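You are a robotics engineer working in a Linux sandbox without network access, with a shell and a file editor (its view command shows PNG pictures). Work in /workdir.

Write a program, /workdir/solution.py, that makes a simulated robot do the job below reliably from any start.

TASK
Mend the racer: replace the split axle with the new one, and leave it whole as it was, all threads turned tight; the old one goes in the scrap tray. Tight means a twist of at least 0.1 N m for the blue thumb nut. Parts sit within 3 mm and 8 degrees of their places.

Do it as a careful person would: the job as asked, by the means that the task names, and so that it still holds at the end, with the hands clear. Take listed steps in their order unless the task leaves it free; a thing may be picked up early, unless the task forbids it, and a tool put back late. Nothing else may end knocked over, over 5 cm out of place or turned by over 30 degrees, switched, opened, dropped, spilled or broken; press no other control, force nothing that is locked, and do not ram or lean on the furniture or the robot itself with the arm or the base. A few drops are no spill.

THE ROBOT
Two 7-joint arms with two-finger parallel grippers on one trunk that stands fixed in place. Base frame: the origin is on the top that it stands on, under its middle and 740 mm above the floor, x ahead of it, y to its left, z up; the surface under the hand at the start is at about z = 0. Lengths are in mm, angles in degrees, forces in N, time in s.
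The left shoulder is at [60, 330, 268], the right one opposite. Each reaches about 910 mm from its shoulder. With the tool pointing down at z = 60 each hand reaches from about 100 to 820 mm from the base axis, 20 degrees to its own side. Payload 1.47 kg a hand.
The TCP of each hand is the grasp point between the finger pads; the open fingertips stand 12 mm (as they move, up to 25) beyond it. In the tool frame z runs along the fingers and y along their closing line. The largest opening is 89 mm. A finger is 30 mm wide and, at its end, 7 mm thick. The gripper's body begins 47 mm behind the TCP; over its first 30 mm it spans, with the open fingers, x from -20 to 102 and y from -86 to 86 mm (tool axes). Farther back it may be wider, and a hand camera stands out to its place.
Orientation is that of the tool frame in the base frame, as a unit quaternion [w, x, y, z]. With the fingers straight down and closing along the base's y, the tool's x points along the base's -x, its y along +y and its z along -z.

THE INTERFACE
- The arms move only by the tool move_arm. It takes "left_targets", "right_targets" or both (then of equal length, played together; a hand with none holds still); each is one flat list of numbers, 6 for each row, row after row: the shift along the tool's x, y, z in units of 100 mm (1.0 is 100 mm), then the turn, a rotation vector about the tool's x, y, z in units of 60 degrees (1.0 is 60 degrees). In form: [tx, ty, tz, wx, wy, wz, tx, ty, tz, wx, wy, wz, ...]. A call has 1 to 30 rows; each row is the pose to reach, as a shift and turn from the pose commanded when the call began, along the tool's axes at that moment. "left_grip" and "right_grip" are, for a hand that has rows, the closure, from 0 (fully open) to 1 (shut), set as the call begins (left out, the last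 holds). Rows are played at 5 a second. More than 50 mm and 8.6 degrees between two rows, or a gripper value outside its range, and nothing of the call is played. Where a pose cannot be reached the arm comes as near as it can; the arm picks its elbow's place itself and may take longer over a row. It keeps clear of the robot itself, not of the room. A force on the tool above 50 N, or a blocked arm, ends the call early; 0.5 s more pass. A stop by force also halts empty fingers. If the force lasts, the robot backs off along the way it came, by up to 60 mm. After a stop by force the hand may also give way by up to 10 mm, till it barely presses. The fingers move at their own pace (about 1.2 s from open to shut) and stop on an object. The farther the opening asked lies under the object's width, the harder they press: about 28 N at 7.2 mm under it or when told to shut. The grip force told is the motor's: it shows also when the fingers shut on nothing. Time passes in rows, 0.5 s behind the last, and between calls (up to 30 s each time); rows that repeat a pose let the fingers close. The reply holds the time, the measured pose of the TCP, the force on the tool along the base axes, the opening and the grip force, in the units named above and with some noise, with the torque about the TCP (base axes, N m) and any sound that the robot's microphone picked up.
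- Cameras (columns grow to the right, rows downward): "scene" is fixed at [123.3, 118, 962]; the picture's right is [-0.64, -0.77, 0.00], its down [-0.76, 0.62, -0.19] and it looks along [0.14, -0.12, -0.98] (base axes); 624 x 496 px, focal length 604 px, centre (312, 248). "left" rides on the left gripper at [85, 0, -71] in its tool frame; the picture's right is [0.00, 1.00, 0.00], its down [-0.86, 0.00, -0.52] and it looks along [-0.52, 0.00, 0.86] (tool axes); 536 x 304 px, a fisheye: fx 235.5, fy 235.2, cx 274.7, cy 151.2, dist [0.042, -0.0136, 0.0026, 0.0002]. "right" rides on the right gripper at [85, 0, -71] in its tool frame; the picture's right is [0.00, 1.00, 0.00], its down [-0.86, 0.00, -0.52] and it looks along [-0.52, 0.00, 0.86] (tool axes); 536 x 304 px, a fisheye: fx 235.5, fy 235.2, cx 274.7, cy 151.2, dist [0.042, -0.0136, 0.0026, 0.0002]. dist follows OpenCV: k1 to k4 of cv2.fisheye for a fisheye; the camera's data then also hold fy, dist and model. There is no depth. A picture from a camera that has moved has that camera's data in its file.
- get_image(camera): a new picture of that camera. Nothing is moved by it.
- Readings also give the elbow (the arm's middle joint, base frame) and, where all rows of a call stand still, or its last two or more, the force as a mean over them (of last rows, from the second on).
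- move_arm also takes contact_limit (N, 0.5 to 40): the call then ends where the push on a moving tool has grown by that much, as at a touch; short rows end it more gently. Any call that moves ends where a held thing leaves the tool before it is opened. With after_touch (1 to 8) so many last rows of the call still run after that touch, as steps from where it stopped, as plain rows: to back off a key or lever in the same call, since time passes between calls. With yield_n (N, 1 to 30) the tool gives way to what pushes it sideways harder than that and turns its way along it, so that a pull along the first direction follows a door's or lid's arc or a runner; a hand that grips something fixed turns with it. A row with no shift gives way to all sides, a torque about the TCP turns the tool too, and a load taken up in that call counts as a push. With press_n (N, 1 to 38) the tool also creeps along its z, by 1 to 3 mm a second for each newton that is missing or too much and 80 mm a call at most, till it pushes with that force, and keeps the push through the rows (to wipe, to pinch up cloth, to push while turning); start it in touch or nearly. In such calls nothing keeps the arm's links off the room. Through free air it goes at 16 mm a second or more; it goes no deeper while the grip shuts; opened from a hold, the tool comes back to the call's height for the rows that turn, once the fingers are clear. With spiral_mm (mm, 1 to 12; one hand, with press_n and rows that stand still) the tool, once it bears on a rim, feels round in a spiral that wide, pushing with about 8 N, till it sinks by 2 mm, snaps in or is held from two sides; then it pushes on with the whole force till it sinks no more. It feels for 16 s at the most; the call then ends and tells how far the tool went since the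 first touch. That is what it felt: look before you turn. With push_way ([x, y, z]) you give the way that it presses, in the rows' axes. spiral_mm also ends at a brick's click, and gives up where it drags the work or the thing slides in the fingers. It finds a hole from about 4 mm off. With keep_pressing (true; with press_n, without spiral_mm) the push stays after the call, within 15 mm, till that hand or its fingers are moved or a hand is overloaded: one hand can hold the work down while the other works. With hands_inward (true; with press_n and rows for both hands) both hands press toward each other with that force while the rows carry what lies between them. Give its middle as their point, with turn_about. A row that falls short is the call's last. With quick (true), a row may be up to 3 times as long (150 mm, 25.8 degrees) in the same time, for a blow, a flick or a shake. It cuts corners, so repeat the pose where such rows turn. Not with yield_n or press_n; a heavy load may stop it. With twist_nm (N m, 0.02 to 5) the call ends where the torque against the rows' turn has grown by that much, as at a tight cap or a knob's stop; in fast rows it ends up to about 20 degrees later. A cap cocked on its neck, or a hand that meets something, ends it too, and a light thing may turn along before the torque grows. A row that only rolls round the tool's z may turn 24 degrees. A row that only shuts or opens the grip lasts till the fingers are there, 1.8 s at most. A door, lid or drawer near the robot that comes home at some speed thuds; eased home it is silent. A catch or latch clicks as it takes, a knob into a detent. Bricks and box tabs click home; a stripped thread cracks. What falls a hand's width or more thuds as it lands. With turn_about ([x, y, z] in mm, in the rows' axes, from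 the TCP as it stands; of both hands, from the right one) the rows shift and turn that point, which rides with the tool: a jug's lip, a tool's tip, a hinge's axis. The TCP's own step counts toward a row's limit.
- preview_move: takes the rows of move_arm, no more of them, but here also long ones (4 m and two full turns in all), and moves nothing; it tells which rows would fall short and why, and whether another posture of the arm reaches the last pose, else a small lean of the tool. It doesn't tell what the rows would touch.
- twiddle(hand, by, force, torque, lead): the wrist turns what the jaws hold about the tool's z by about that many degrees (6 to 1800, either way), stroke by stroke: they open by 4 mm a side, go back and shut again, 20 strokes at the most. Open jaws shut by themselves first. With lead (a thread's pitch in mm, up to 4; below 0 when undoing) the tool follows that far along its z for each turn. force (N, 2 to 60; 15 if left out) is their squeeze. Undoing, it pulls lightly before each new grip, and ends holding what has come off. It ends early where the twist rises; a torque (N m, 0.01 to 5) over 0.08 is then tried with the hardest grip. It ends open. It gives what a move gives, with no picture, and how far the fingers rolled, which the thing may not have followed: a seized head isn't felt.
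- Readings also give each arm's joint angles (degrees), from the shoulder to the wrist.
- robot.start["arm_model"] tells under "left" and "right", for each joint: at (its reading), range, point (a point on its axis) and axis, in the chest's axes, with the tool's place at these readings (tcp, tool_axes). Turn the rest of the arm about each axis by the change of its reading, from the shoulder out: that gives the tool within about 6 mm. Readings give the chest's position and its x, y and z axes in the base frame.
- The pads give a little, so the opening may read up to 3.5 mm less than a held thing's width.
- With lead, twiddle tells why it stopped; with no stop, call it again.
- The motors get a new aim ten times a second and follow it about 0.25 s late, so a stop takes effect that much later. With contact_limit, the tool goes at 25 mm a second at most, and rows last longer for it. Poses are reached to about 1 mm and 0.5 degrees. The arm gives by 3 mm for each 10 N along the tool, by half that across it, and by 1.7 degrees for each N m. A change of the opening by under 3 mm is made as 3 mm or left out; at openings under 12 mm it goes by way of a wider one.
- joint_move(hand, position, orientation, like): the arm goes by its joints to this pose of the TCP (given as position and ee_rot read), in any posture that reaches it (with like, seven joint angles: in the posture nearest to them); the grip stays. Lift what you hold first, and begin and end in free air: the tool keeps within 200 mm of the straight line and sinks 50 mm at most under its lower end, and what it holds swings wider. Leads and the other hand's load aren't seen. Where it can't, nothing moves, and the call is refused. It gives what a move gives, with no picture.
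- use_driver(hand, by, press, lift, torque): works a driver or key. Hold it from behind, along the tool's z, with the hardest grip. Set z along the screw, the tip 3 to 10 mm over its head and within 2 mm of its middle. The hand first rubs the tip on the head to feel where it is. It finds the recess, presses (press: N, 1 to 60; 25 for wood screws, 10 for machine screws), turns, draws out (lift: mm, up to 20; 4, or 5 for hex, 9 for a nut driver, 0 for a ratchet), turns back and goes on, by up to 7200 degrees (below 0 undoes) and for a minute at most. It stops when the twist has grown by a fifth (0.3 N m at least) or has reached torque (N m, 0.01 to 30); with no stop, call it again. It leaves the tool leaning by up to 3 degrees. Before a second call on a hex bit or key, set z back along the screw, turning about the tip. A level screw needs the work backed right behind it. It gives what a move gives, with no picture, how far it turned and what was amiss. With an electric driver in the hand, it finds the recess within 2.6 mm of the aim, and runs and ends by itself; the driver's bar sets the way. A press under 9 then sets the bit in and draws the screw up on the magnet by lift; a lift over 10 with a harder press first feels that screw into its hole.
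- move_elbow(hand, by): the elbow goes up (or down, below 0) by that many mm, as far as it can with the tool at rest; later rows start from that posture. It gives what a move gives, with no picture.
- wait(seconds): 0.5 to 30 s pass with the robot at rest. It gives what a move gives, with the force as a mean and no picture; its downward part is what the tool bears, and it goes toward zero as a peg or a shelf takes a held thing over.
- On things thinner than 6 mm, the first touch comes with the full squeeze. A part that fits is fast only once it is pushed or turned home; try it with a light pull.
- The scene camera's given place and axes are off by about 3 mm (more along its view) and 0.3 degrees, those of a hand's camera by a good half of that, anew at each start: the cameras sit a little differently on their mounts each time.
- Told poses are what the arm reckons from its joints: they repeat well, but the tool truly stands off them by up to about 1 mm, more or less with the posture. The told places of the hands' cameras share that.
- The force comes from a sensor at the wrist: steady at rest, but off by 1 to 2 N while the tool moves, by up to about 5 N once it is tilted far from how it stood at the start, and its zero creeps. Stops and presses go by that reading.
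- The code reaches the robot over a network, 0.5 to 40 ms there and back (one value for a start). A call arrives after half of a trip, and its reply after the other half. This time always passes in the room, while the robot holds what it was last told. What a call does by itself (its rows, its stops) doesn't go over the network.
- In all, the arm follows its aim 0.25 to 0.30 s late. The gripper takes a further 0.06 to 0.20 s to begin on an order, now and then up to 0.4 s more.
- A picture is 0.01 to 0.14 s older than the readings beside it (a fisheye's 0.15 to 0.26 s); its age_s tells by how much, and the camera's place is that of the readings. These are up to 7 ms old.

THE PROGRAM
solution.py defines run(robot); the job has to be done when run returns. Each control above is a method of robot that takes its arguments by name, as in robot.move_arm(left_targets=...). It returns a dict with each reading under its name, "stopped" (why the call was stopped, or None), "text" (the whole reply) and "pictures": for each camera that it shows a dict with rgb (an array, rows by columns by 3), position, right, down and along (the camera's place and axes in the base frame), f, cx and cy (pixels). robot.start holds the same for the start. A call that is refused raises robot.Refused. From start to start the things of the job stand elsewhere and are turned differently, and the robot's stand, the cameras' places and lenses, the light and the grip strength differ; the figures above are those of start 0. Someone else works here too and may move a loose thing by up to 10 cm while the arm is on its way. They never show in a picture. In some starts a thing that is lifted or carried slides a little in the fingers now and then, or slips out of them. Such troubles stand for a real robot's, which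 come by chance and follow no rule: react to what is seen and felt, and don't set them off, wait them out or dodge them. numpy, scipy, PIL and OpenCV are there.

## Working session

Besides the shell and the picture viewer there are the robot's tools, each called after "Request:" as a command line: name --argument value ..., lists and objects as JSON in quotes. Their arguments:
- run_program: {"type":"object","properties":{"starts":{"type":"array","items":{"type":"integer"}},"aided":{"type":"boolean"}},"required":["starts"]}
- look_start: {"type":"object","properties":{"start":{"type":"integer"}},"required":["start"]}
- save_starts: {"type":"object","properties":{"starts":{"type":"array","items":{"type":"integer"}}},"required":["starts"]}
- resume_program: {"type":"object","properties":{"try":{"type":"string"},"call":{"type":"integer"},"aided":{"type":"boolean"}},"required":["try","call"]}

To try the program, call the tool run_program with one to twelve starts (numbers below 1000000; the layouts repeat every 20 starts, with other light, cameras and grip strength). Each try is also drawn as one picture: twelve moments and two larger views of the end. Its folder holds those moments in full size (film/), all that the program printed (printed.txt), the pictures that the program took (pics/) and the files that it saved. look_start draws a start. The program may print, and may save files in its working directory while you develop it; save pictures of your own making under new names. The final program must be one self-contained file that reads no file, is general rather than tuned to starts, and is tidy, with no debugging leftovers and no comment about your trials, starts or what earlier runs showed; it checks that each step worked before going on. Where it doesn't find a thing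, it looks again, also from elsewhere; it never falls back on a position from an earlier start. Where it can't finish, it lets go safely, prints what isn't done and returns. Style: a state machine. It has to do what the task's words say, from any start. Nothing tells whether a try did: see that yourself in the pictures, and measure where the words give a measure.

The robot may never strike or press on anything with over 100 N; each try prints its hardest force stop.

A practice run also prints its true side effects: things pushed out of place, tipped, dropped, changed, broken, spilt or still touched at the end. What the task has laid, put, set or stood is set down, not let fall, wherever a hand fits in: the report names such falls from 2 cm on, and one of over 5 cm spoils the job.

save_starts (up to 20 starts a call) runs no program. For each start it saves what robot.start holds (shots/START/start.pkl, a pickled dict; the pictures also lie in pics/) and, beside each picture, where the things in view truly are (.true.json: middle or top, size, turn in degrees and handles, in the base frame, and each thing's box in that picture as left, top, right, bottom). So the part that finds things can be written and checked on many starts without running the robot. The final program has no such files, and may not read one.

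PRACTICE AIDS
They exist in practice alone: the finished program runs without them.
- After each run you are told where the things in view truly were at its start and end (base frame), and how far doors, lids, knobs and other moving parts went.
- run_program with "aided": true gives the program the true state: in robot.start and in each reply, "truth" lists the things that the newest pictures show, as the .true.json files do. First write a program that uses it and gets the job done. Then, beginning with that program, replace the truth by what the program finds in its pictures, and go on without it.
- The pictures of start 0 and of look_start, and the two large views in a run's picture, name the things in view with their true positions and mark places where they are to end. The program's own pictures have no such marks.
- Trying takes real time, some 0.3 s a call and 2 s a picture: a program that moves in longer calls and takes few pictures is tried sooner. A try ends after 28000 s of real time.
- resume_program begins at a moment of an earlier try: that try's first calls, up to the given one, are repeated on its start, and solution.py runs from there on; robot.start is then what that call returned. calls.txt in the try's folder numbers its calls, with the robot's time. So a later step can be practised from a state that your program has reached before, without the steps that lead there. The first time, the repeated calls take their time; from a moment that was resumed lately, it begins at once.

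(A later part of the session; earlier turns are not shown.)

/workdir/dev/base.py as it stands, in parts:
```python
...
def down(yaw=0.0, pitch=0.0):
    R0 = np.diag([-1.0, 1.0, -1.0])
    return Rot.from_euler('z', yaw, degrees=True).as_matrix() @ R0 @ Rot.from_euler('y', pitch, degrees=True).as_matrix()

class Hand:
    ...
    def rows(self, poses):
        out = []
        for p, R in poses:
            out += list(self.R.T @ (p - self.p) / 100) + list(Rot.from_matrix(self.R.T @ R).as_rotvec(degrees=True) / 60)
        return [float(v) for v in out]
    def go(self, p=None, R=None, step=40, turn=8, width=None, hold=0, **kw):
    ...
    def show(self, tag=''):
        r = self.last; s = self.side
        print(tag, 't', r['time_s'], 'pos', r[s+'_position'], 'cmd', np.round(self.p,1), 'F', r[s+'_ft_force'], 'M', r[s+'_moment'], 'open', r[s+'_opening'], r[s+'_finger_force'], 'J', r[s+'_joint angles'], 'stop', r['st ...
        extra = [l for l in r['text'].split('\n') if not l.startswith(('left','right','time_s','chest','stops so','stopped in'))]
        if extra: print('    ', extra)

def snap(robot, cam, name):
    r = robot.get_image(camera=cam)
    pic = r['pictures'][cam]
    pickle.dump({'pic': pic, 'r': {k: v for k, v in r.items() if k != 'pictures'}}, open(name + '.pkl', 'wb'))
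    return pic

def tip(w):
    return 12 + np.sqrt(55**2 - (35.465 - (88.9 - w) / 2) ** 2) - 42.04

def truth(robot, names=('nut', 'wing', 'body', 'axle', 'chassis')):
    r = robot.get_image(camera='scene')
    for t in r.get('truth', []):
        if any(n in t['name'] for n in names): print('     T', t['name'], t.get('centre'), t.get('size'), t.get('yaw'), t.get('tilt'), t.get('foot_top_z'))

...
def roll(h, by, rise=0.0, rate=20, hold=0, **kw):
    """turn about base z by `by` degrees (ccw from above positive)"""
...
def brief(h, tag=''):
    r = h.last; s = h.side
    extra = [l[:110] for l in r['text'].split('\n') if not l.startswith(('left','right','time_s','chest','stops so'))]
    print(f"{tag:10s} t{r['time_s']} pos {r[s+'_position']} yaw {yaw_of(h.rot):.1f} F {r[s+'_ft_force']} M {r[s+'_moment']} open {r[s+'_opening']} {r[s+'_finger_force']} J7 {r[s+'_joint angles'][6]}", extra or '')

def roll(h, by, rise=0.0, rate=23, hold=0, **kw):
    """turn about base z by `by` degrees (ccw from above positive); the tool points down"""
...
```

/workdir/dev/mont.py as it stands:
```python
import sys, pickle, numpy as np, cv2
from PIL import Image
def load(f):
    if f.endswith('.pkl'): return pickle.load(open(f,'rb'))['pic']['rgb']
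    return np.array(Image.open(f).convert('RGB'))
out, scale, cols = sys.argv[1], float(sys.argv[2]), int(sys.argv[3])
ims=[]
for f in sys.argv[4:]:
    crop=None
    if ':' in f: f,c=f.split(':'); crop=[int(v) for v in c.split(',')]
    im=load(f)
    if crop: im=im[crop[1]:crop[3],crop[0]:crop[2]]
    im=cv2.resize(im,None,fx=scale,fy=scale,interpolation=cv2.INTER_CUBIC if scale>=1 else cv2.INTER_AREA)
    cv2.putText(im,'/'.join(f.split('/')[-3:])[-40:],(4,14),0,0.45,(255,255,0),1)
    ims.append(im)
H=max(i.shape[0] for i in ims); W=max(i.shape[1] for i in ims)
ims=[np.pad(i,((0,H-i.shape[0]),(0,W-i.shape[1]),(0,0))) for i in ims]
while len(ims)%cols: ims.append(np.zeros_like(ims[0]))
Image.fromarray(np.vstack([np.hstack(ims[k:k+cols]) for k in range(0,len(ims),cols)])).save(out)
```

View /workdir/dev/m.png

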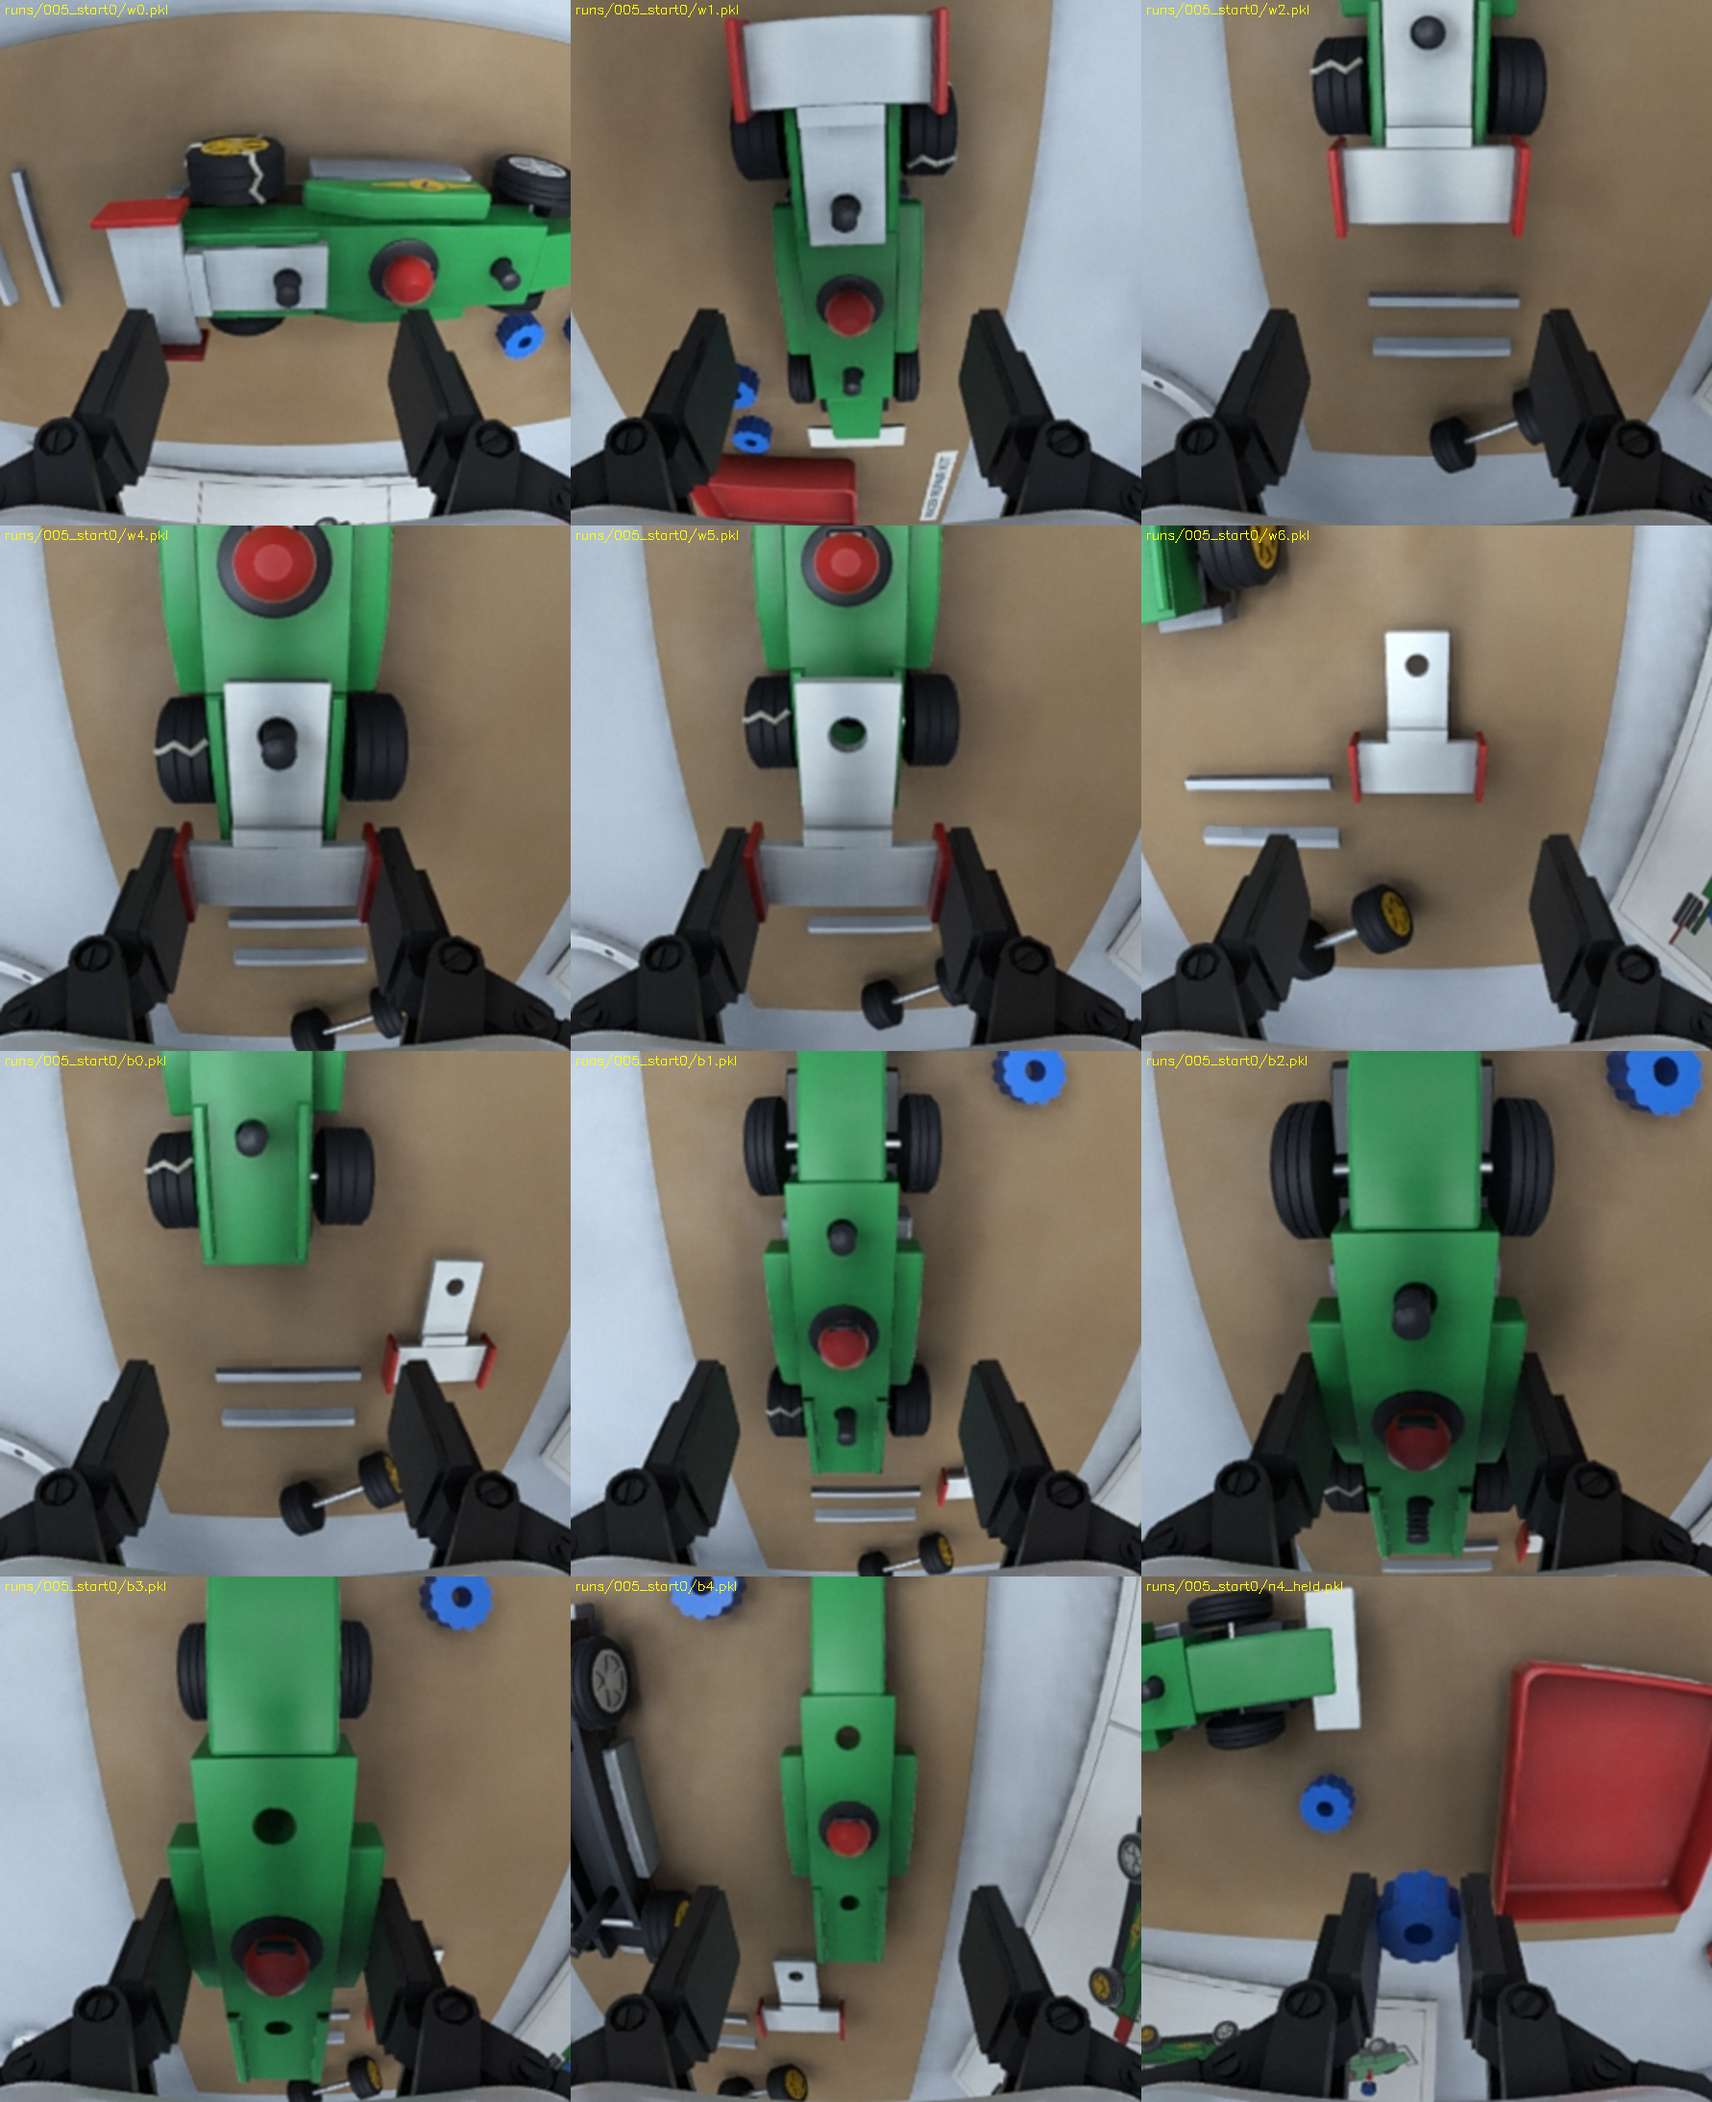

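View /workdir/dev/m2.png

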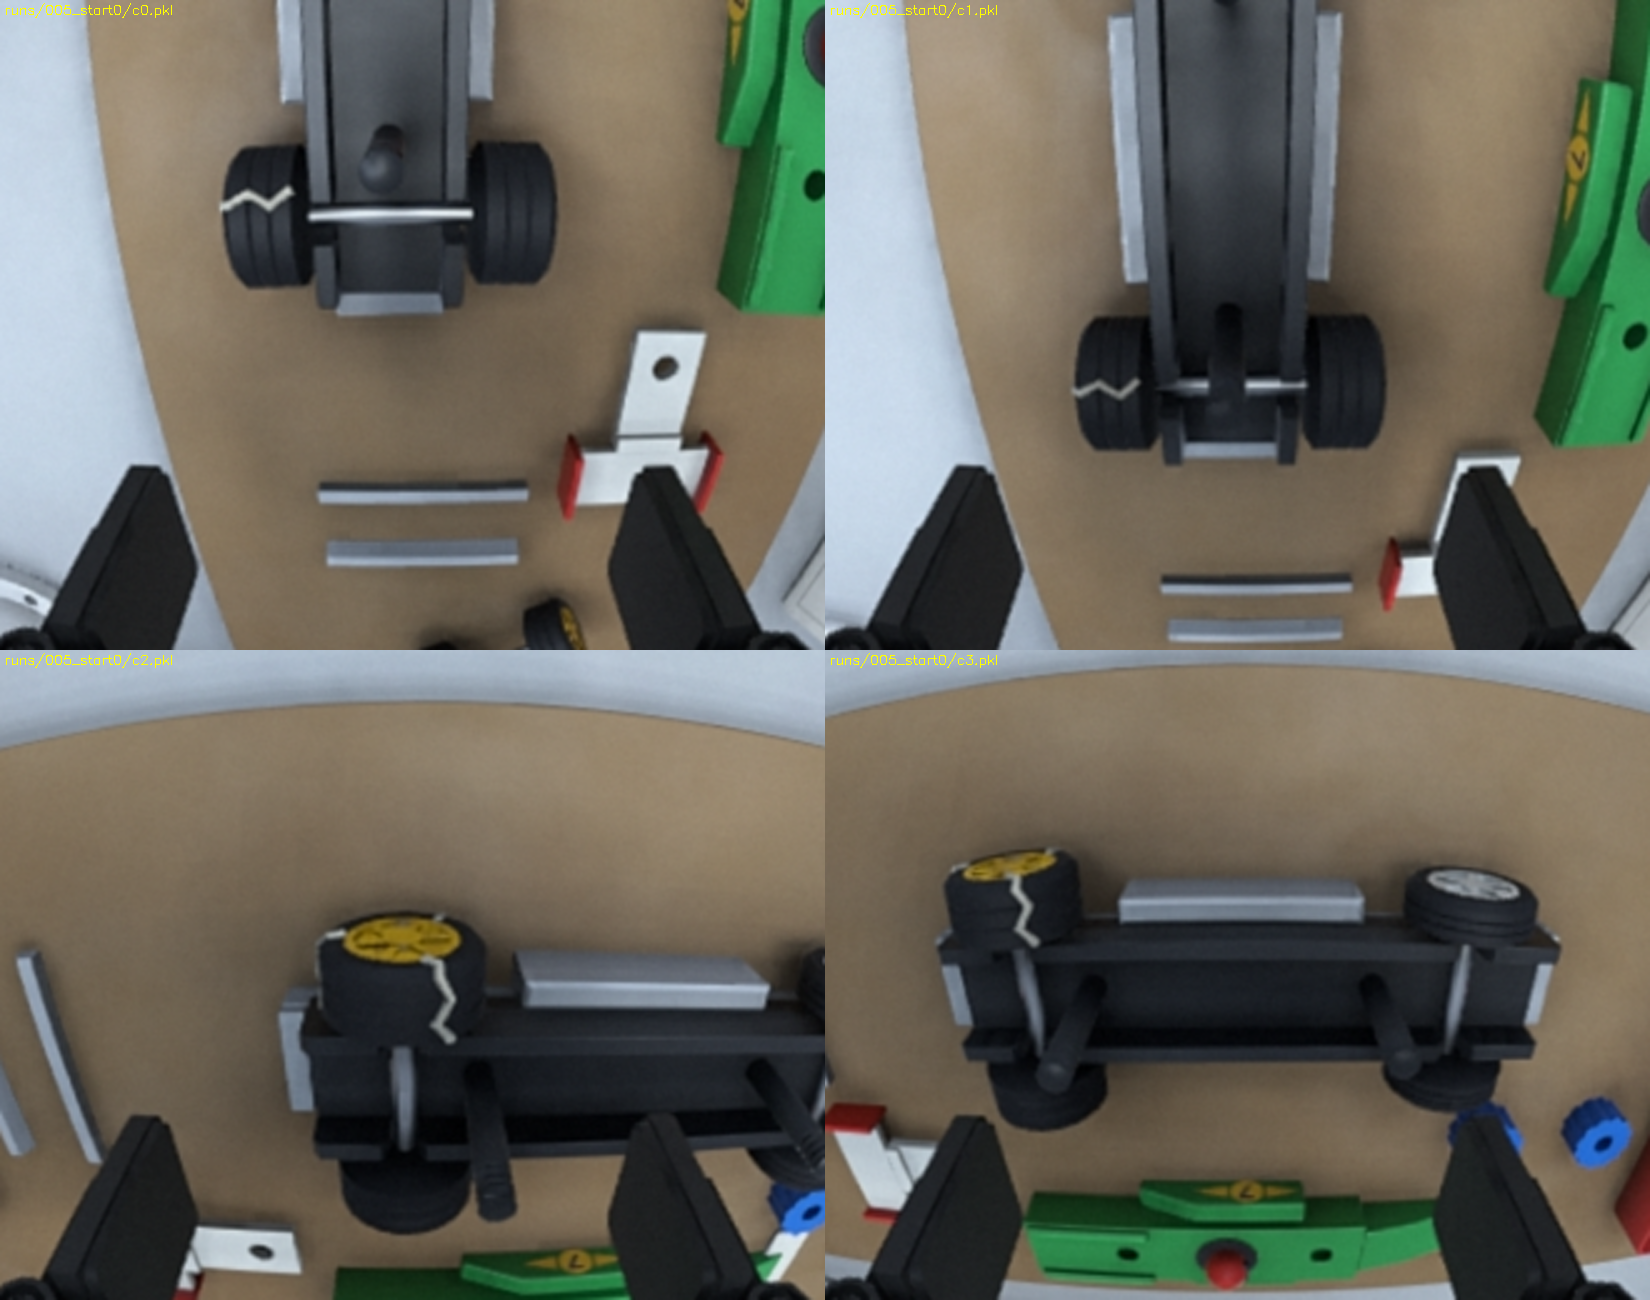

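```bash
cd /workdir
cat > dev/x5.py <<'EOF'
def run(robot):
    h = Hand(robot, 'right')
    h.go([280, -91.5, 110], down(-90), width=89)
    h.go([280, -91.5, 38], step=10, contact_limit=4); brief(h, 'axle down')
    h.go(width=64, hold=2); brief(h, 'axle grip'); snap(robot, 'right', 'a0')
    h.go(h.p + [0, 0, 5], step=2, hold=3); brief(h, 'axle lift')
    h.go(h.p + [0, 0, 80], step=10); brief(h, 'axle lift'); snap(robot, 'right', 'a1'); truth(robot, ['axle', 'chassis'])
    h.go([345, 205, 120]); snap(robot, 'right', 'a2'); h.go([345, 205, 50]); h.go([345, 205, 25], step=2, contact_limit=3); brief(h, 'set')
    h.go(width=84, hold=1); h.go(h.p + [0, 0, 80]); snap(robot, 'right', 'a3'); truth(robot, ['split'])
    h.go([280, -120, 100]); snap(robot, 'right', 'e0')
    h.go([280, -92, 90], down(0)); snap(robot, 'right', 'e1')
    h.go([324, -290, 120], down(-57), width=89); snap(robot, 'right', 'a4')
    h.go([324, -290, 36], step=10, contact_limit=4); brief(h, 'new down')
    h.go(width=64, hold=2); brief(h, 'new grip'); snap(robot, 'right', 'a5')
    h.go(h.p + [0, 0, 85]); h.go([280, -90, 120], down(-90)); truth(robot, ['new'])
    h.go([280, -90, 60]); 
    for k in range(3):
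        h.go([280, -90, 30], step=2, contact_limit=3, hold=0); brief(h, 'insert'); truth(robot, ['new', 'chassis'])
    h.go(width=89, hold=1); h.go(h.p + [0, 0, 80]); snap(robot, 'right', 'a6'); truth(robot, ['new', 'chassis'])
    # body
    h.go([401, -40, 107], width=70); h.go([401, -40, 32], step=10, contact_limit=4); h.go(width=43, hold=2); brief(h, 'body grip'); snap(robot, 'right', 'b0')
    h.go(h.p + [0, 0, 80]); h.go([280, -35.5, 110]); snap(robot, 'right', 'b1'); truth(robot, ['body', 'chassis'])
    h.go([280, -35.5, 55], step=2, contact_limit=4); brief(h, 'body on');  snap(robot, 'right', 'b2'); truth(robot, ['body', 'chassis'])
    h.go(width=70, hold=1); h.go(h.p + [0, 0, 50]); truth(robot, ['body', 'chassis'])
    # wing
    h.go([368, -189, 107]); h.go([368, -189, 33], step=10, contact_limit=4); h.go(width=45, hold=2); brief(h, 'wing grip'); snap(robot, 'right', 'w0')
    h.go(h.p + [0, 0, 75]); h.go([280, -118, 105]); snap(robot, 'right', 'w1'); truth(robot, ['wing'])
    h.go([280, -118, 70], step=2, contact_limit=4); brief(h, 'wing on');  snap(robot, 'right', 'w2'); truth(robot, ['wing', 'chassis'])
    h.go(width=70, hold=1); h.go(h.p + [0, 0, 50]); truth(robot, ['wing'])
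    for y, z0, park in ((4, 56, [350, 110]), (-74, 61, [350, 60])):
        h.go([park[0], park[1], 125], down(0), width=40); h.go([park[0], park[1], 36], step=15, contact_limit=4)
        h.go(width=15, hold=2); brief(h, 'nut grip')
        h.go(h.p + [0, 0, 90]); h.go([280, y, 125], down(10)); snap(robot, 'right', f'n{y}')
        h.go([280, y, z0 + 45]); h.go([280, y, z0 + 20], step=1.5, contact_limit=3); brief(h, 'nut on'); truth(robot, ['nut'])
        for k in range(12):
            roll(h, -270, rise=-0.9375, twist_nm=0.15); brief(h, 'turned')
            if h.last['stopped']: break
            if k == 1:
                h.go(h.p + [0, 0, 3], step=3, hold=3); brief(h, 'pull'); h.go(h.p + [0, 0, -3], step=3)
            h.go(width=34); roll(h, 270); h.go(width=15, hold=1)
        truth(robot, ['nut', 'chassis'])
        for k in range(2):
            roll(h, -6, rate=2, hold=3); brief(h, 'more')
        truth(robot, ['nut', 'chassis'])
        h.go(width=34, hold=1); h.go(h.p + [0, 0, 50]); h.go(R=down(-90))
    truth(robot)
EOF
cat dev/base.py dev/x5.py > solution.py
```

```text
(no output)
```

Request:
resume_program --try "005_start0" --call 153 --aided true

```text
start 0: the program ran to its end; ended at 502 s after 170 calls; force stops 0; side effects: none; picture: runs/006_start0/film.png
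truly, at the start (base frame, mm): narrow axle middle [280.0, 28.0, 29.0], turned -90.0 degrees; new axle middle [324.0, -290.0, 26.0], turned -57.0 degrees; green racer body middle [280.0, -16.0, 54.0], turned -90.0 degrees; white racer wing middle [280.0, -96.0, 62.0], turned -90.0 degrees; blue thumb nut middle [280.0, 4.0, 63.0], turned -90.0 degrees; blue thumb nut middle [280.0, -74.0, 68.0], turned -90.0 degrees; split axle middle [280.0, -92.0, 29.0], turned -90.0 degrees; scrap tray top [345.0, 205.0, 12.0], turned -90.0 degrees; racer leaflet middle [601.0, -99.0, 133.0], turned -95.0 degrees; scrap tray middle [345.0, 205.0, 23.0], turned -90.0 degrees; racer repair kit board middle [325.0, -30.0, 14.0], turned -90.0 degrees; racer chassis middle [280.0, -30.0, 44.0], turned -90.0 degrees; red t-shirt middle [433.0, 451.0, 32.0], its own corners (two of the hem, then the upper outer ends) [[354.0, 447.0, 1.0], [426.0, 456.0, 1.0], [482.0, 353.0, 1.0], [378.0, 528.0, 1.0]], the middle of its top edge [516.0, 430.0, 5.0], 20% lying open
truly, at the end (base frame, mm): narrow axle middle [280.0, 27.0, 29.0], turned -91.0 degrees; new axle middle [279.0, -93.0, 29.0], turned -91.0 degrees; green racer body middle [280.0, -17.0, 54.0], turned -91.0 degrees; white racer wing middle [280.0, -97.0, 62.0], turned -90.0 degrees; blue thumb nut middle [280.0, 4.0, 63.0], turned 158.0 degrees; blue thumb nut middle [280.0, -74.0, 68.0], turned 157.0 degrees; split axle middle [344.0, 200.0, 30.0], turned -90.0 degrees; scrap tray top [345.0, 205.0, 12.0], turned -90.0 degrees; racer chassis middle [280.0, -30.0, 44.0], turned -91.0 degrees; racer repair kit board middle [325.0, -30.0, 14.0], turned -90.0 degrees; scrap tray middle [345.0, 205.0, 23.0], turned -90.0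 degrees; red t-shirt middle [433.0, 451.0, 32.0], its own corners (two of the hem, then the upper outer ends) [[354.0, 447.0, 1.0], [426.0, 456.0, 1.0], [482.0, 353.0, 1.0], [378.0, 528.0, 1.0]], the middle of its top edge [516.0, 430.0, 5.0], 20% lying open; racer leaflet middle [601.0, -99.0, 133.0], turned -95.0 degrees
5, 0.2] M [-0.08, 0.04, 0.01] open 25.0 25.2 J7 93.4 
pull       t435.8 pos [280.3, -73.8, 95.9] yaw 100.1 F [0.0, 1.4, -2.8] M [-0.11, 0.07, -0.01] open 25.0 24.7 J7 93.5 
turned     t444.9 pos [280.3, -73.8, 93.1] yaw 100.0 F [-1.1, 1.5, -1.0] M [-0.05, 0.1, -0.01] open 25.0 24.9 J7 94.1 
turned     t453.1 pos [280.4, -74.0, 92.5] yaw 100.1 F [0.1, 0.5, 0.0] M [-0.1, 0.08, -0.01] open 25.0 25.2 J7 94.5 
turned     t461.4 pos [280.4, -74.0, 91.4] yaw 100.2 F [0.3, 0.9, -0.6] M [-0.07, 0.08, 0.02] open 25.0 25.2 J7 95.0 
turned     t470.1 pos [280.6, -73.4, 90.2] yaw 100.1 F [-2.0, 2.3, 0.8] M [-0.08, 0.22, 0.03] open 25.0 25.1 J7 95.4 
turned     t478.7 pos [280.6, -73.5, 89.1] yaw 100.0 F [-0.9, 1.2, -0.6] M [-0.06, 0.01, 0.01] open 25.0 25.2 J7 95.9 
turned     t487.3 pos [279.7, -73.8, 88.1] yaw 100.4 F [-1.3, -0.2, -0.7] M [0.01, 0.15, 0.09] open 25.0 24.9 J7 96.2 
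turned     t493.8 pos [280.8, -73.5, 89.0] yaw 1.6 F [2.1, 0.5, -0.2] M [-0.02, -0.06, -0.2] open 25.0 25.2 J7 -139.3 ['stopped in row 2 (right hand): the torque grew by the amount asked; the commanded pose is now the measured one']
     T blue thumb nut [279.0, 4.0, 63.0] [26.0, 26.0, 14.0] 160.0 0 [56.0, 70.0]
     T blue thumb nut [280.0, -74.0, 68.0] [26.0, 26.0, 14.0] 164.0 0 [61.0, 75.0]
     T racer chassis [280.0, -30.0, 45.0] [170.0, 36.0, 53.0] -89.0 0 [18.0, 71.0]
more       t495.6 pos [280.0, -74.1, 88.9] yaw -3.8 F [0.3, 0.4, 0.1] M [-0.09, 0.07, 0.17] open 25.0 25.2 J7 -134.2 
more       t497.3 pos [280.1, -74.2, 88.9] yaw -9.8 F [0.6, 1.1, -0.4] M [-0.21, 0.09, 0.24] open 25.0 25.1 J7 -128.5 
     T blue thumb nut [280.0, 4.0, 63.0] [26.0, 26.0, 14.0] 158.0 0 [56.0, 70.0]
     T blue thumb nut [279.0, -74.0, 68.0] [26.0, 26.0, 14.0] 157.0 0 [61.0, 75.0]
     T racer chassis [280.0, -30.0, 44.0] [170.0, 36.0, 53.0] -91.0 0 [18.0, 71.0]
     T narrow axle [280.0, 27.0, 29.0] [36.0, 63.0, 36.0] -91.0 2 [10.0, 47.0]
     T new axle [279.0, -93.0, 29.0] [36.0, 75.0, 36.0] -91.0 2 [10.0, 47.0]
     T green racer body [280.0, -17.0, 54.0] [197.0, 54.0, 32.0] -91.0 0 [38.0, 69.0]
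     T white racer wing [280.0, -97.0, 62.0] [71.0, 56.0, 16.0] -90.0 0 [54.0, 70.0]
     T blue thumb nut [280.0, 4.0, 63.0] [26.0, 26.0, 14.0] 158.0 0 [56.0, 70.0]
     T blue thumb nut [280.0, -74.0, 68.0] [26.0, 26.0, 14.0] 157.0 0 [61.0, 75.0]
     T split axle [344.0, 200.0, 30.0] [36.0, 75.0, 36.0] -90.0 0 [12.0, 48.0]
     T racer chassis [280.0, -30.0, 44.0] [170.0, 36.0, 53.0] -91.0 0 [18.0, 71.0]
```

```bash
cd /workdir; D=$(ls -d runs/* | tail -1); cut -c1-135 $D/printed.txt | sed 's/\[[0-9.]*, [0-9.]*, [0-9.]*\] \(-\?[0-9]*\.0 [0-9]\)/\1/; s/ racer//' | head -62
```

```text
axle down  t245.6 pos [280.1, -91.5, 37.9] yaw -89.8 F [0.4, -0.2, -0.5] M [0.02, 0.08, 0.02] open 88.9 0.0 J7 -33.0 
axle grip  t247.4 pos [280.3, -91.3, 37.8] yaw -89.8 F [0.0, -0.8, 1.3] M [0.04, 0.07, 0.02] open 75.3 27.9 J7 -33.2 
axle lift  t249.2 pos [280.3, -91.3, 42.3] yaw -89.8 F [0.6, 0.2, -1.1] M [-0.04, 0.1, 0.0] open 75.3 27.3 J7 -31.3 
axle lift  t251.3 pos [280.9, -90.4, 123.3] yaw -89.8 F [-0.1, -0.1, -0.9] M [0.0, 0.0, 0.01] open 75.3 27.9 J7 -22.2 
     T narrow axle [280.0, 29.0, 29.0] -90.0 2 [10.0, 47.0]
     T new axle [324.0, -290.0, 26.0] -57.0 0 [8.0, 44.0]
     T split axle [281.0, -91.0, 114.0] -90.0 3 [96.0, 133.0]
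     T chassis [280.0, -29.0, 44.0] -90.0 0 [18.0, 71.0]
set        t256.3 pos [344.1, 200.9, 38.9] yaw -89.9 F [0.4, -0.1, -0.6] M [0.03, 0.07, 0.01] open 75.3 28.0 J7 -47.2 ['stopped in row 
     T split axle [344.0, 200.0, 30.0] -90.0 0 [12.0, 48.0]
new down   t270.3 pos [323.8, -290.4, 35.4] yaw -56.9 F [0.0, 0.2, -0.2] M [-0.03, 0.02, 0.01] open 88.9 0.2 J7 -72.4 
new grip   t272.6 pos [324.0, -290.4, 36.6] yaw -56.9 F [-1.4, -0.5, 3.6] M [-0.05, 0.04, 0.02] open 70.6 22.4 J7 -72.6 
     T new axle [281.0, -91.0, 109.0] -90.0 1 [91.0, 127.0]
insert     t280.8 pos [280.5, -89.9, 49.3] yaw -89.7 F [-0.3, 0.0, -0.3] M [-0.05, -0.03, 0.01] open 71.0 17.8 J7 -33.1 ['stopped in ro
     T new axle [280.0, -90.0, 38.0] -90.0 1 [20.0, 57.0]
     T chassis [280.0, -29.0, 44.0] -90.0 0 [18.0, 71.0]
insert     t281.8 pos [280.5, -89.9, 49.2] yaw -89.7 F [0.2, -0.1, -0.6] M [-0.04, 0.02, 0.02] open 71.0 18.3 J7 -33.1 ['stopped in row
     T new axle [280.0, -90.0, 38.0] -90.0 1 [20.0, 57.0]
     T chassis [280.0, -29.0, 44.0] -90.0 0 [18.0, 71.0]
insert     t282.8 pos [280.4, -89.9, 49.1] yaw -89.7 F [0.0, -0.1, -0.6] M [-0.05, 0.01, 0.02] open 71.0 18.2 J7 -33.1 ['stopped in row
     T new axle [280.0, -90.0, 38.0] -90.0 1 [20.0, 57.0]
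     T chassis [280.0, -29.0, 44.0] -90.0 0 [18.0, 71.0]
     T new axle [281.0, -92.0, 29.0] -90.0 2 [10.0, 47.0]
     T chassis [280.0, -29.0, 44.0] -90.0 0 [18.0, 71.0]
body grip  t292.1 pos [400.8, -41.3, 32.2] yaw -90.2 F [-0.1, 0.2, -0.3] M [-0.05, 0.0, 0.01] open 53.8 27.9 J7 -70.2 
     T green body [280.0, -15.0, 102.0] -90.0 0 [86.0, 118.0]
     T chassis [280.0, -29.0, 44.0] -90.0 0 [18.0, 71.0]
body on    t297.1 pos [280.2, -36.2, 93.1] yaw -90.3 F [-0.3, -1.7, -1.4] M [-0.07, 0.0, 0.0] open 53.8 27.8 J7 -27.9 ['stopped in row 
     T green body [280.0, -15.0, 85.0] -90.0 0 [69.0, 101.0]
     T chassis [280.0, -29.0, 44.0] -90.0 0 [18.0, 71.0]
     T green body [280.0, -17.0, 54.0] -90.0 0 [38.0, 70.0]
     T chassis [280.0, -29.0, 44.0] -90.0 0 [18.0, 71.0]
wing grip  t306.2 pos [368.9, -188.1, 33.0] yaw -90.2 F [-0.1, 0.3, -0.4] M [-0.04, -0.02, 0.01] open 56.2 28.2 J7 -51.7 
     T white wing [280.0, -95.0, 88.0] -90.0 0 [80.0, 96.0]
wing on    t312.1 pos [280.3, -117.3, 79.0] yaw -90.2 F [0.3, 0.0, -0.5] M [0.01, 0.07, 0.01] open 56.2 27.7 J7 -26.8 ['stopped in row 
     T white wing [280.0, -95.0, 62.0] -90.0 0 [54.0, 70.0]
     T chassis [280.0, -29.0, 44.0] -90.0 0 [18.0, 71.0]
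     T white wing [280.0, -95.0, 62.0] -90.0 0 [54.0, 70.0]
nut grip   t323.0 pos [350.0, 109.9, 36.1] yaw 0.2 F [0.4, 0.4, -0.5] M [-0.07, 0.08, 0.01] open 25.4 25.6 J7 -144.4 
nut on     t328.6 pos [280.2, 4.0, 90.9] yaw 10.1 F [0.2, 0.5, 0.0] M [-0.22, 0.1, 0.02] open 25.4 25.3 J7 -133.4 ['stopped in row 9 (r
     T blue thumb nut [280.0, 4.0, 70.0] 179.0 0 [63.0, 77.0]
     T blue thumb nut [350.0, 60.0, 15.0] 169.0 0 [8.0, 22.0]
turned     t331.6 pos [280.1, 4.0, 90.2] yaw 100.4 F [0.4, 0.4, -0.3] M [-0.07, 0.08, 0.03] open 25.4 25.2 J7 136.2 
turned     t340.2 pos [280.4, 4.0, 89.1] yaw 100.1 F [0.4, 0.9, -0.7] M [-0.16, 0.08, 0.02] open 25.4 25.2 J7 136.4 
pull       t341.5 pos [280.4, 3.8, 91.2] yaw 100.2 F [0.4, -0.1, -3.0] M [-0.02, 0.1, 0.03] open 25.4 25.1 J7 136.3 
turned     t351.0 pos [280.3, 4.3, 88.3] yaw 100.3 F [0.5, 0.2, -0.8] M [-0.04, 0.08, 0.0] open 25.0 25.2 J7 136.2 
turned     t360.1 pos [279.9, 4.3, 87.3] yaw 100.1 F [0.4, 0.5, -0.4] M [-0.1, 0.1, 0.01] open 25.4 25.1 J7 136.3 
turned     t368.7 pos [280.2, 3.9, 86.3] yaw 100.3 F [0.4, 0.7, -0.4] M [-0.11, 0.1, 0.02] open 25.0 24.6 J7 136.2 
turned     t377.1 pos [280.3, 4.3, 85.9] yaw 100.0 F [0.3, 0.7, -0.8] M [-0.09, 0.06, 0.02] open 25.0 25.1 J7 136.9 
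turned     t385.3 pos [280.5, 4.0, 84.5] yaw 100.3 F [-0.5, -0.1, -0.1] M [-0.05, 0.1, 0.02] open 25.0 24.7 J7 136.4 
turned     t393.7 pos [280.2, 3.5, 84.4] yaw 100.1 F [1.1, 0.6, -0.6] M [-0.13, -0.02, 0.04] open 25.0 24.3 J7 137.0 
turned     t400.2 pos [279.9, 3.8, 83.9] yaw 2.6 F [-1.2, 0.1, -0.2] M [0.05, 0.14, -0.19] open 25.0 25.6 J7 -124.9 ['stopped in row 2 
     T blue thumb nut [280.0, 4.0, 63.0] 167.0 0 [56.0, 70.0]
     T blue thumb nut [350.0, 60.0, 15.0] 169.0 0 [8.0, 22.0]
     T chassis [280.0, -30.0, 45.0] -89.0 0 [18.0, 71.0]
more       t401.9 pos [280.4, 3.8, 83.7] yaw -3.0 F [0.3, 0.4, -0.4] M [-0.11, 0.04, 0.2] open 25.0 25.1 J7 -119.0 
more       t403.7 pos [280.4, 3.8, 83.7] yaw -8.7 F [0.2, 0.5, -0.4] M [-0.13, 0.05, 0.26] open 25.0 24.7 J7 -113.2 
     T blue thumb nut [280.0, 4.0, 63.0] 158.0 0 [56.0, 70.0]
     T blue thumb nut [350.0, 60.0, 15.0] 169.0 0 [8.0, 22.0]
     T chassis [280.0, -30.0, 44.0] -91.0 0 [18.0, 71.0]
nut grip   t417.3 pos [350.7, 60.0, 36.1] yaw 0.1 F [0.2, 0.7, -0.3] M [-0.12, 0.04, 0.01] open 25.4 24.9 J7 -113.7 
nut on     t422.9 pos [280.4, -74.1, 95.9] yaw 10.3 F [0.2, 0.7, 0.0] M [-0.07, 0.04, 0.01] open 25.4 25.3 J7 -149.4 ['stopped in row 9
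```

```bash
cd /workdir
cat > dev/x6.py <<'EOF'
def prev(h, poses):
    r = h.robot.preview_move(**{h.side + '_targets': h.rows(poses)})
    return r
def run(robot):
    h = Hand(robot, 'right'); l = Hand(robot, 'left')
    l.go([330, 330, 300], down())
    h.go([300, -250, 160], down(-90))
    def test(h, x, y, z, yaws):
        out = []
        for yaw in yaws:
            mid = (yaw - 90) / 2
            r = prev(h, [(np.array([(x + h.p[0]) / 2, (y + h.p[1]) / 2, 150]), down(mid)), (np.array([x, y, 140]), down(yaw)), (np.array([x, y, z]), down(yaw))])
            t = [s for s in r['text'].split('\n') if not s.startswith(('left_', 'right_', 'time', 'chest'))]
            out.append(f"{yaw}:{'ok' if 'short' not in ' '.join(t) or 'no row' in ' '.join(t) else 'X'}")
            if (x, y) == (220, -295) and yaw in (0, -180): print(t, list(r.keys()))
        print(h.side, (x, y, z), ' '.join(out))
    Y = (0, -45, -90, -135, -180, -225, -260)
    P = [(230, -224, 88), (230, -268, 78), (230, -242, 38), (230, -46, 84), (220, -295, 36), (228, -359, 36), (236, -411, 36), (299, -420, 36), (362, -384, 36), (300, -500, 36), (180, -330, 36), (345, 205, 38)]
    for p in P: test(h, *p, Y)
    h.go([300, -400, 300], down(-90)); h.go([200, -620, 330], down(-90)); h.show()
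    l.go([300, 0, 200], down(-90)); l.go([300, -150, 160], down(-90)); l.show()
    for p in P: test(l, *p, Y)
    robot.get_image(camera='scene')
EOF
cat dev/base.py dev/x6.py > solution.py
```

```text
(no output)
```

Request:
run_program --starts '[14]' --aided true

```text
start 14: the program ran to its end; ended at 15 s after 175 calls; force stops 0; side effects: none; picture: runs/007_start14/film.png
truly, at the start (base frame, mm): narrow axle middle [230.0, -22.0, 29.0], turned -90.0 degrees; new axle middle [240.0, -265.0, 26.0], turned -90.0 degrees; green racer body middle [230.0, -66.0, 54.0], turned -90.0 degrees; white racer wing middle [230.0, -146.0, 62.0], turned -90.0 degrees; blue thumb nut middle [230.0, -46.0, 63.0], turned -90.0 degrees; blue thumb nut middle [230.0, -124.0, 68.0], turned -90.0 degrees; split axle middle [230.0, -142.0, 29.0], turned -90.0 degrees; scrap tray top [295.0, 155.0, 12.0], turned -90.0 degrees; scrap tray middle [295.0, 155.0, 23.0], turned -90.0 degrees; racer leaflet middle [524.0, -144.0, 133.0], turned -90.0 degrees; racer chassis middle [230.0, -80.0, 44.0], turned -90.0 degrees; racer repair kit board middle [275.0, -80.0, 14.0], turned -90.0 degrees; red t-shirt middle [383.0, 401.0, 32.0], its own corners (two of the hem, then the upper outer ends) [[304.0, 397.0, 1.0], [376.0, 406.0, 1.0], [432.0, 303.0, 1.0], [328.0, 478.0, 1.0]], the middle of its top edge [466.0, 380.0, 5.0], 20% lying open
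truly, at the end (base frame, mm): narrow axle middle [230.0, -22.0, 29.0], turned -90.0 degrees; new axle middle [240.0, -265.0, 26.0], turned -90.0 degrees; green racer body middle [230.0, -66.0, 54.0], turned -90.0 degrees; white racer wing middle [230.0, -146.0, 62.0], turned -90.0 degrees; blue thumb nut middle [230.0, -46.0, 63.0], turned -90.0 degrees; blue thumb nut middle [230.0, -124.0, 68.0], turned -90.0 degrees; split axle middle [230.0, -142.0, 29.0], turned -90.0 degrees; scrap tray top [295.0, 155.0, 12.0], turned -90.0 degrees; racer chassis middle [230.0, -80.0, 44.0], turned -90.0 degrees; racer repair kit board middle [275.0, -80.0, 14.0], turned -90.0 degrees; racer leaflet middle [524.0, -144.0, 133.0], turned -90.0 degrees; scrap tray middle [295.0, 155.0, 23.0], turned -90.0 degrees
t hand would fall short', 'truth', 'pictures']
['right hand would fall short: row 3 (row 3: joint 2, 4 at its end (1 is at the shoulder); short by 24.0 mm and 0.0 degrees; another posture of the arm reaches the last pose)'] ['stopped', 'text', 'right hand would fall short', 'truth', 'pictures']
right (220, -295, 36) 0:X -45:X -90:X -135:X -180:X -225:X -260:X
right (228, -359, 36) 0:X -45:ok -90:ok -135:ok -180:ok -225:ok -260:ok
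right (236, -411, 36) 0:ok -45:ok -90:ok -135:ok -180:ok -225:ok -260:ok
right (299, -420, 36) 0:ok -45:ok -90:ok -135:ok -180:ok -225:ok -260:ok
right (362, -384, 36) 0:ok -45:ok -90:ok -135:ok -180:ok -225:ok -260:ok
right (300, -500, 36) 0:ok -45:ok -90:ok -135:ok -180:ok -225:ok -260:ok
right (180, -330, 36) 0:X -45:X -90:X -135:X -180:X -225:X -260:X
right (345, 205, 38) 0:ok -45:ok -90:ok -135:ok -180:ok -225:ok -260:ok
 t 10.0 pos [199.9, -620.0, 329.5] cmd [ 200. -620.  330.] F [-0.1, 0.2, 0.1] M [-0.02, 0.0, -0.01] open 89.0 0.1 J [25.4, -68.0, -46.0, 123.5, -44.8, 109.3, -104.1] stop None
 t 14.4 pos [299.9, -127.6, 164.9] cmd [ 300. -150.  160.] F [0.2, -0.3, -0.3] M [0.05, 0.04, 0.0] open 89.0 0.0 J [175.4, -52.0, -93.1, 107.9, -53.7, 76.8, -172.1] stop None
left (230, -224, 88) 0:X -45:X -90:X -135:X -180:X -225:X -260:X
left (230, -268, 78) 0:X -45:X -90:X -135:X -180:X -225:X -260:X
left (230, -242, 38) 0:X -45:X -90:X -135:X -180:X -225:X -260:X
left (230, -46, 84) 0:ok -45:ok -90:ok -135:X -180:X -225:X -260:X
['left hand would fall short: row 1, 2, 3 (row 1: joint 1 at its end (1 is at the shoulder); short by 83.0 mm and 45.0 degrees; another posture of the arm reaches the last pose)'] ['stopped', 'text', 'left hand would fall short', 'truth', 'pictures']
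['left hand would fall short: row 1, 2, 3 (row 1: joint 1 at its end (1 is at the shoulder); short by 83.0 mm and 45.0 degrees; another posture of the arm reaches the last pose)'] ['stopped', 'text', 'left hand would fall short', 'truth', 'pictures']
left (220, -295, 36) 0:X -45:X -90:X -135:X -180:X -225:X -260:X
left (228, -359, 36) 0:X -45:X -90:X -135:X -180:X -225:X -260:X
left (236, -411, 36) 0:X -45:X -90:X -135:X -180:X -225:X -260:X
left (299, -420, 36) 0:X -45:X -90:X -135:X -180:X -225:X -260:X
left (362, -384, 36) 0:X -45:X -90:X -135:X -180:X -225:X -260:X
left (300, -500, 36) 0:X -45:X -90:X -135:X -180:X -225:X -260:X
left (180, -330, 36) 0:X -45:X -90:X -135:X -180:X -225:X -260:X
left (345, 205, 38) 0:ok -45:ok -90:X -135:X -180:X -225:X -260:X
```

```bash
cd /workdir; D=$(ls -d runs/* | tail -1); cut -c1-700 $D/printed.txt | head -12
```

```text
right (230, -224, 88) 0:ok -45:ok -90:ok -135:ok -180:ok -225:ok -260:ok
right (230, -268, 78) 0:ok -45:ok -90:ok -135:ok -180:ok -225:ok -260:ok
right (230, -242, 38) 0:ok -45:ok -90:ok -135:ok -180:ok -225:ok -260:ok
right (230, -46, 84) 0:ok -45:ok -90:ok -135:ok -180:ok -225:ok -260:ok
["right hand would fall short: row 3 (row 3: the arm would meet the robot's body; short by 105.0 mm and 2.0 degrees; no clear posture reaches the last pose from here; it does with the tool turned by [-11.0, 11.0, 0.0] degrees about the base axes)"] ['stopped', 'text', 'right hand would fall short', 'truth', 'pictures']
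['right hand would fall short: row 3 (row 3: joint 2, 4 at its end (1 is at the shoulder); short by 24.0 mm and 0.0 degrees; another posture of the arm reaches the last pose)'] ['stopped', 'text', 'right hand would fall short', 'truth', 'pictures']
right (220, -295, 36) 0:X -45:X -90:X -135:X -180:X -225:X -260:X
right (228, -359, 36) 0:X -45:ok -90:ok -135:ok -180:ok -225:ok -260:ok
right (236, -411, 36) 0:ok -45:ok -90:ok -135:ok -180:ok -225:ok -260:ok
right (299, -420, 36) 0:ok -45:ok -90:ok -135:ok -180:ok -225:ok -260:ok
right (362, -384, 36) 0:ok -45:ok -90:ok -135:ok -180:ok -225:ok -260:ok
right (300, -500, 36) 0:ok -45:ok -90:ok -135:ok -180:ok -225:ok -260:ok
```

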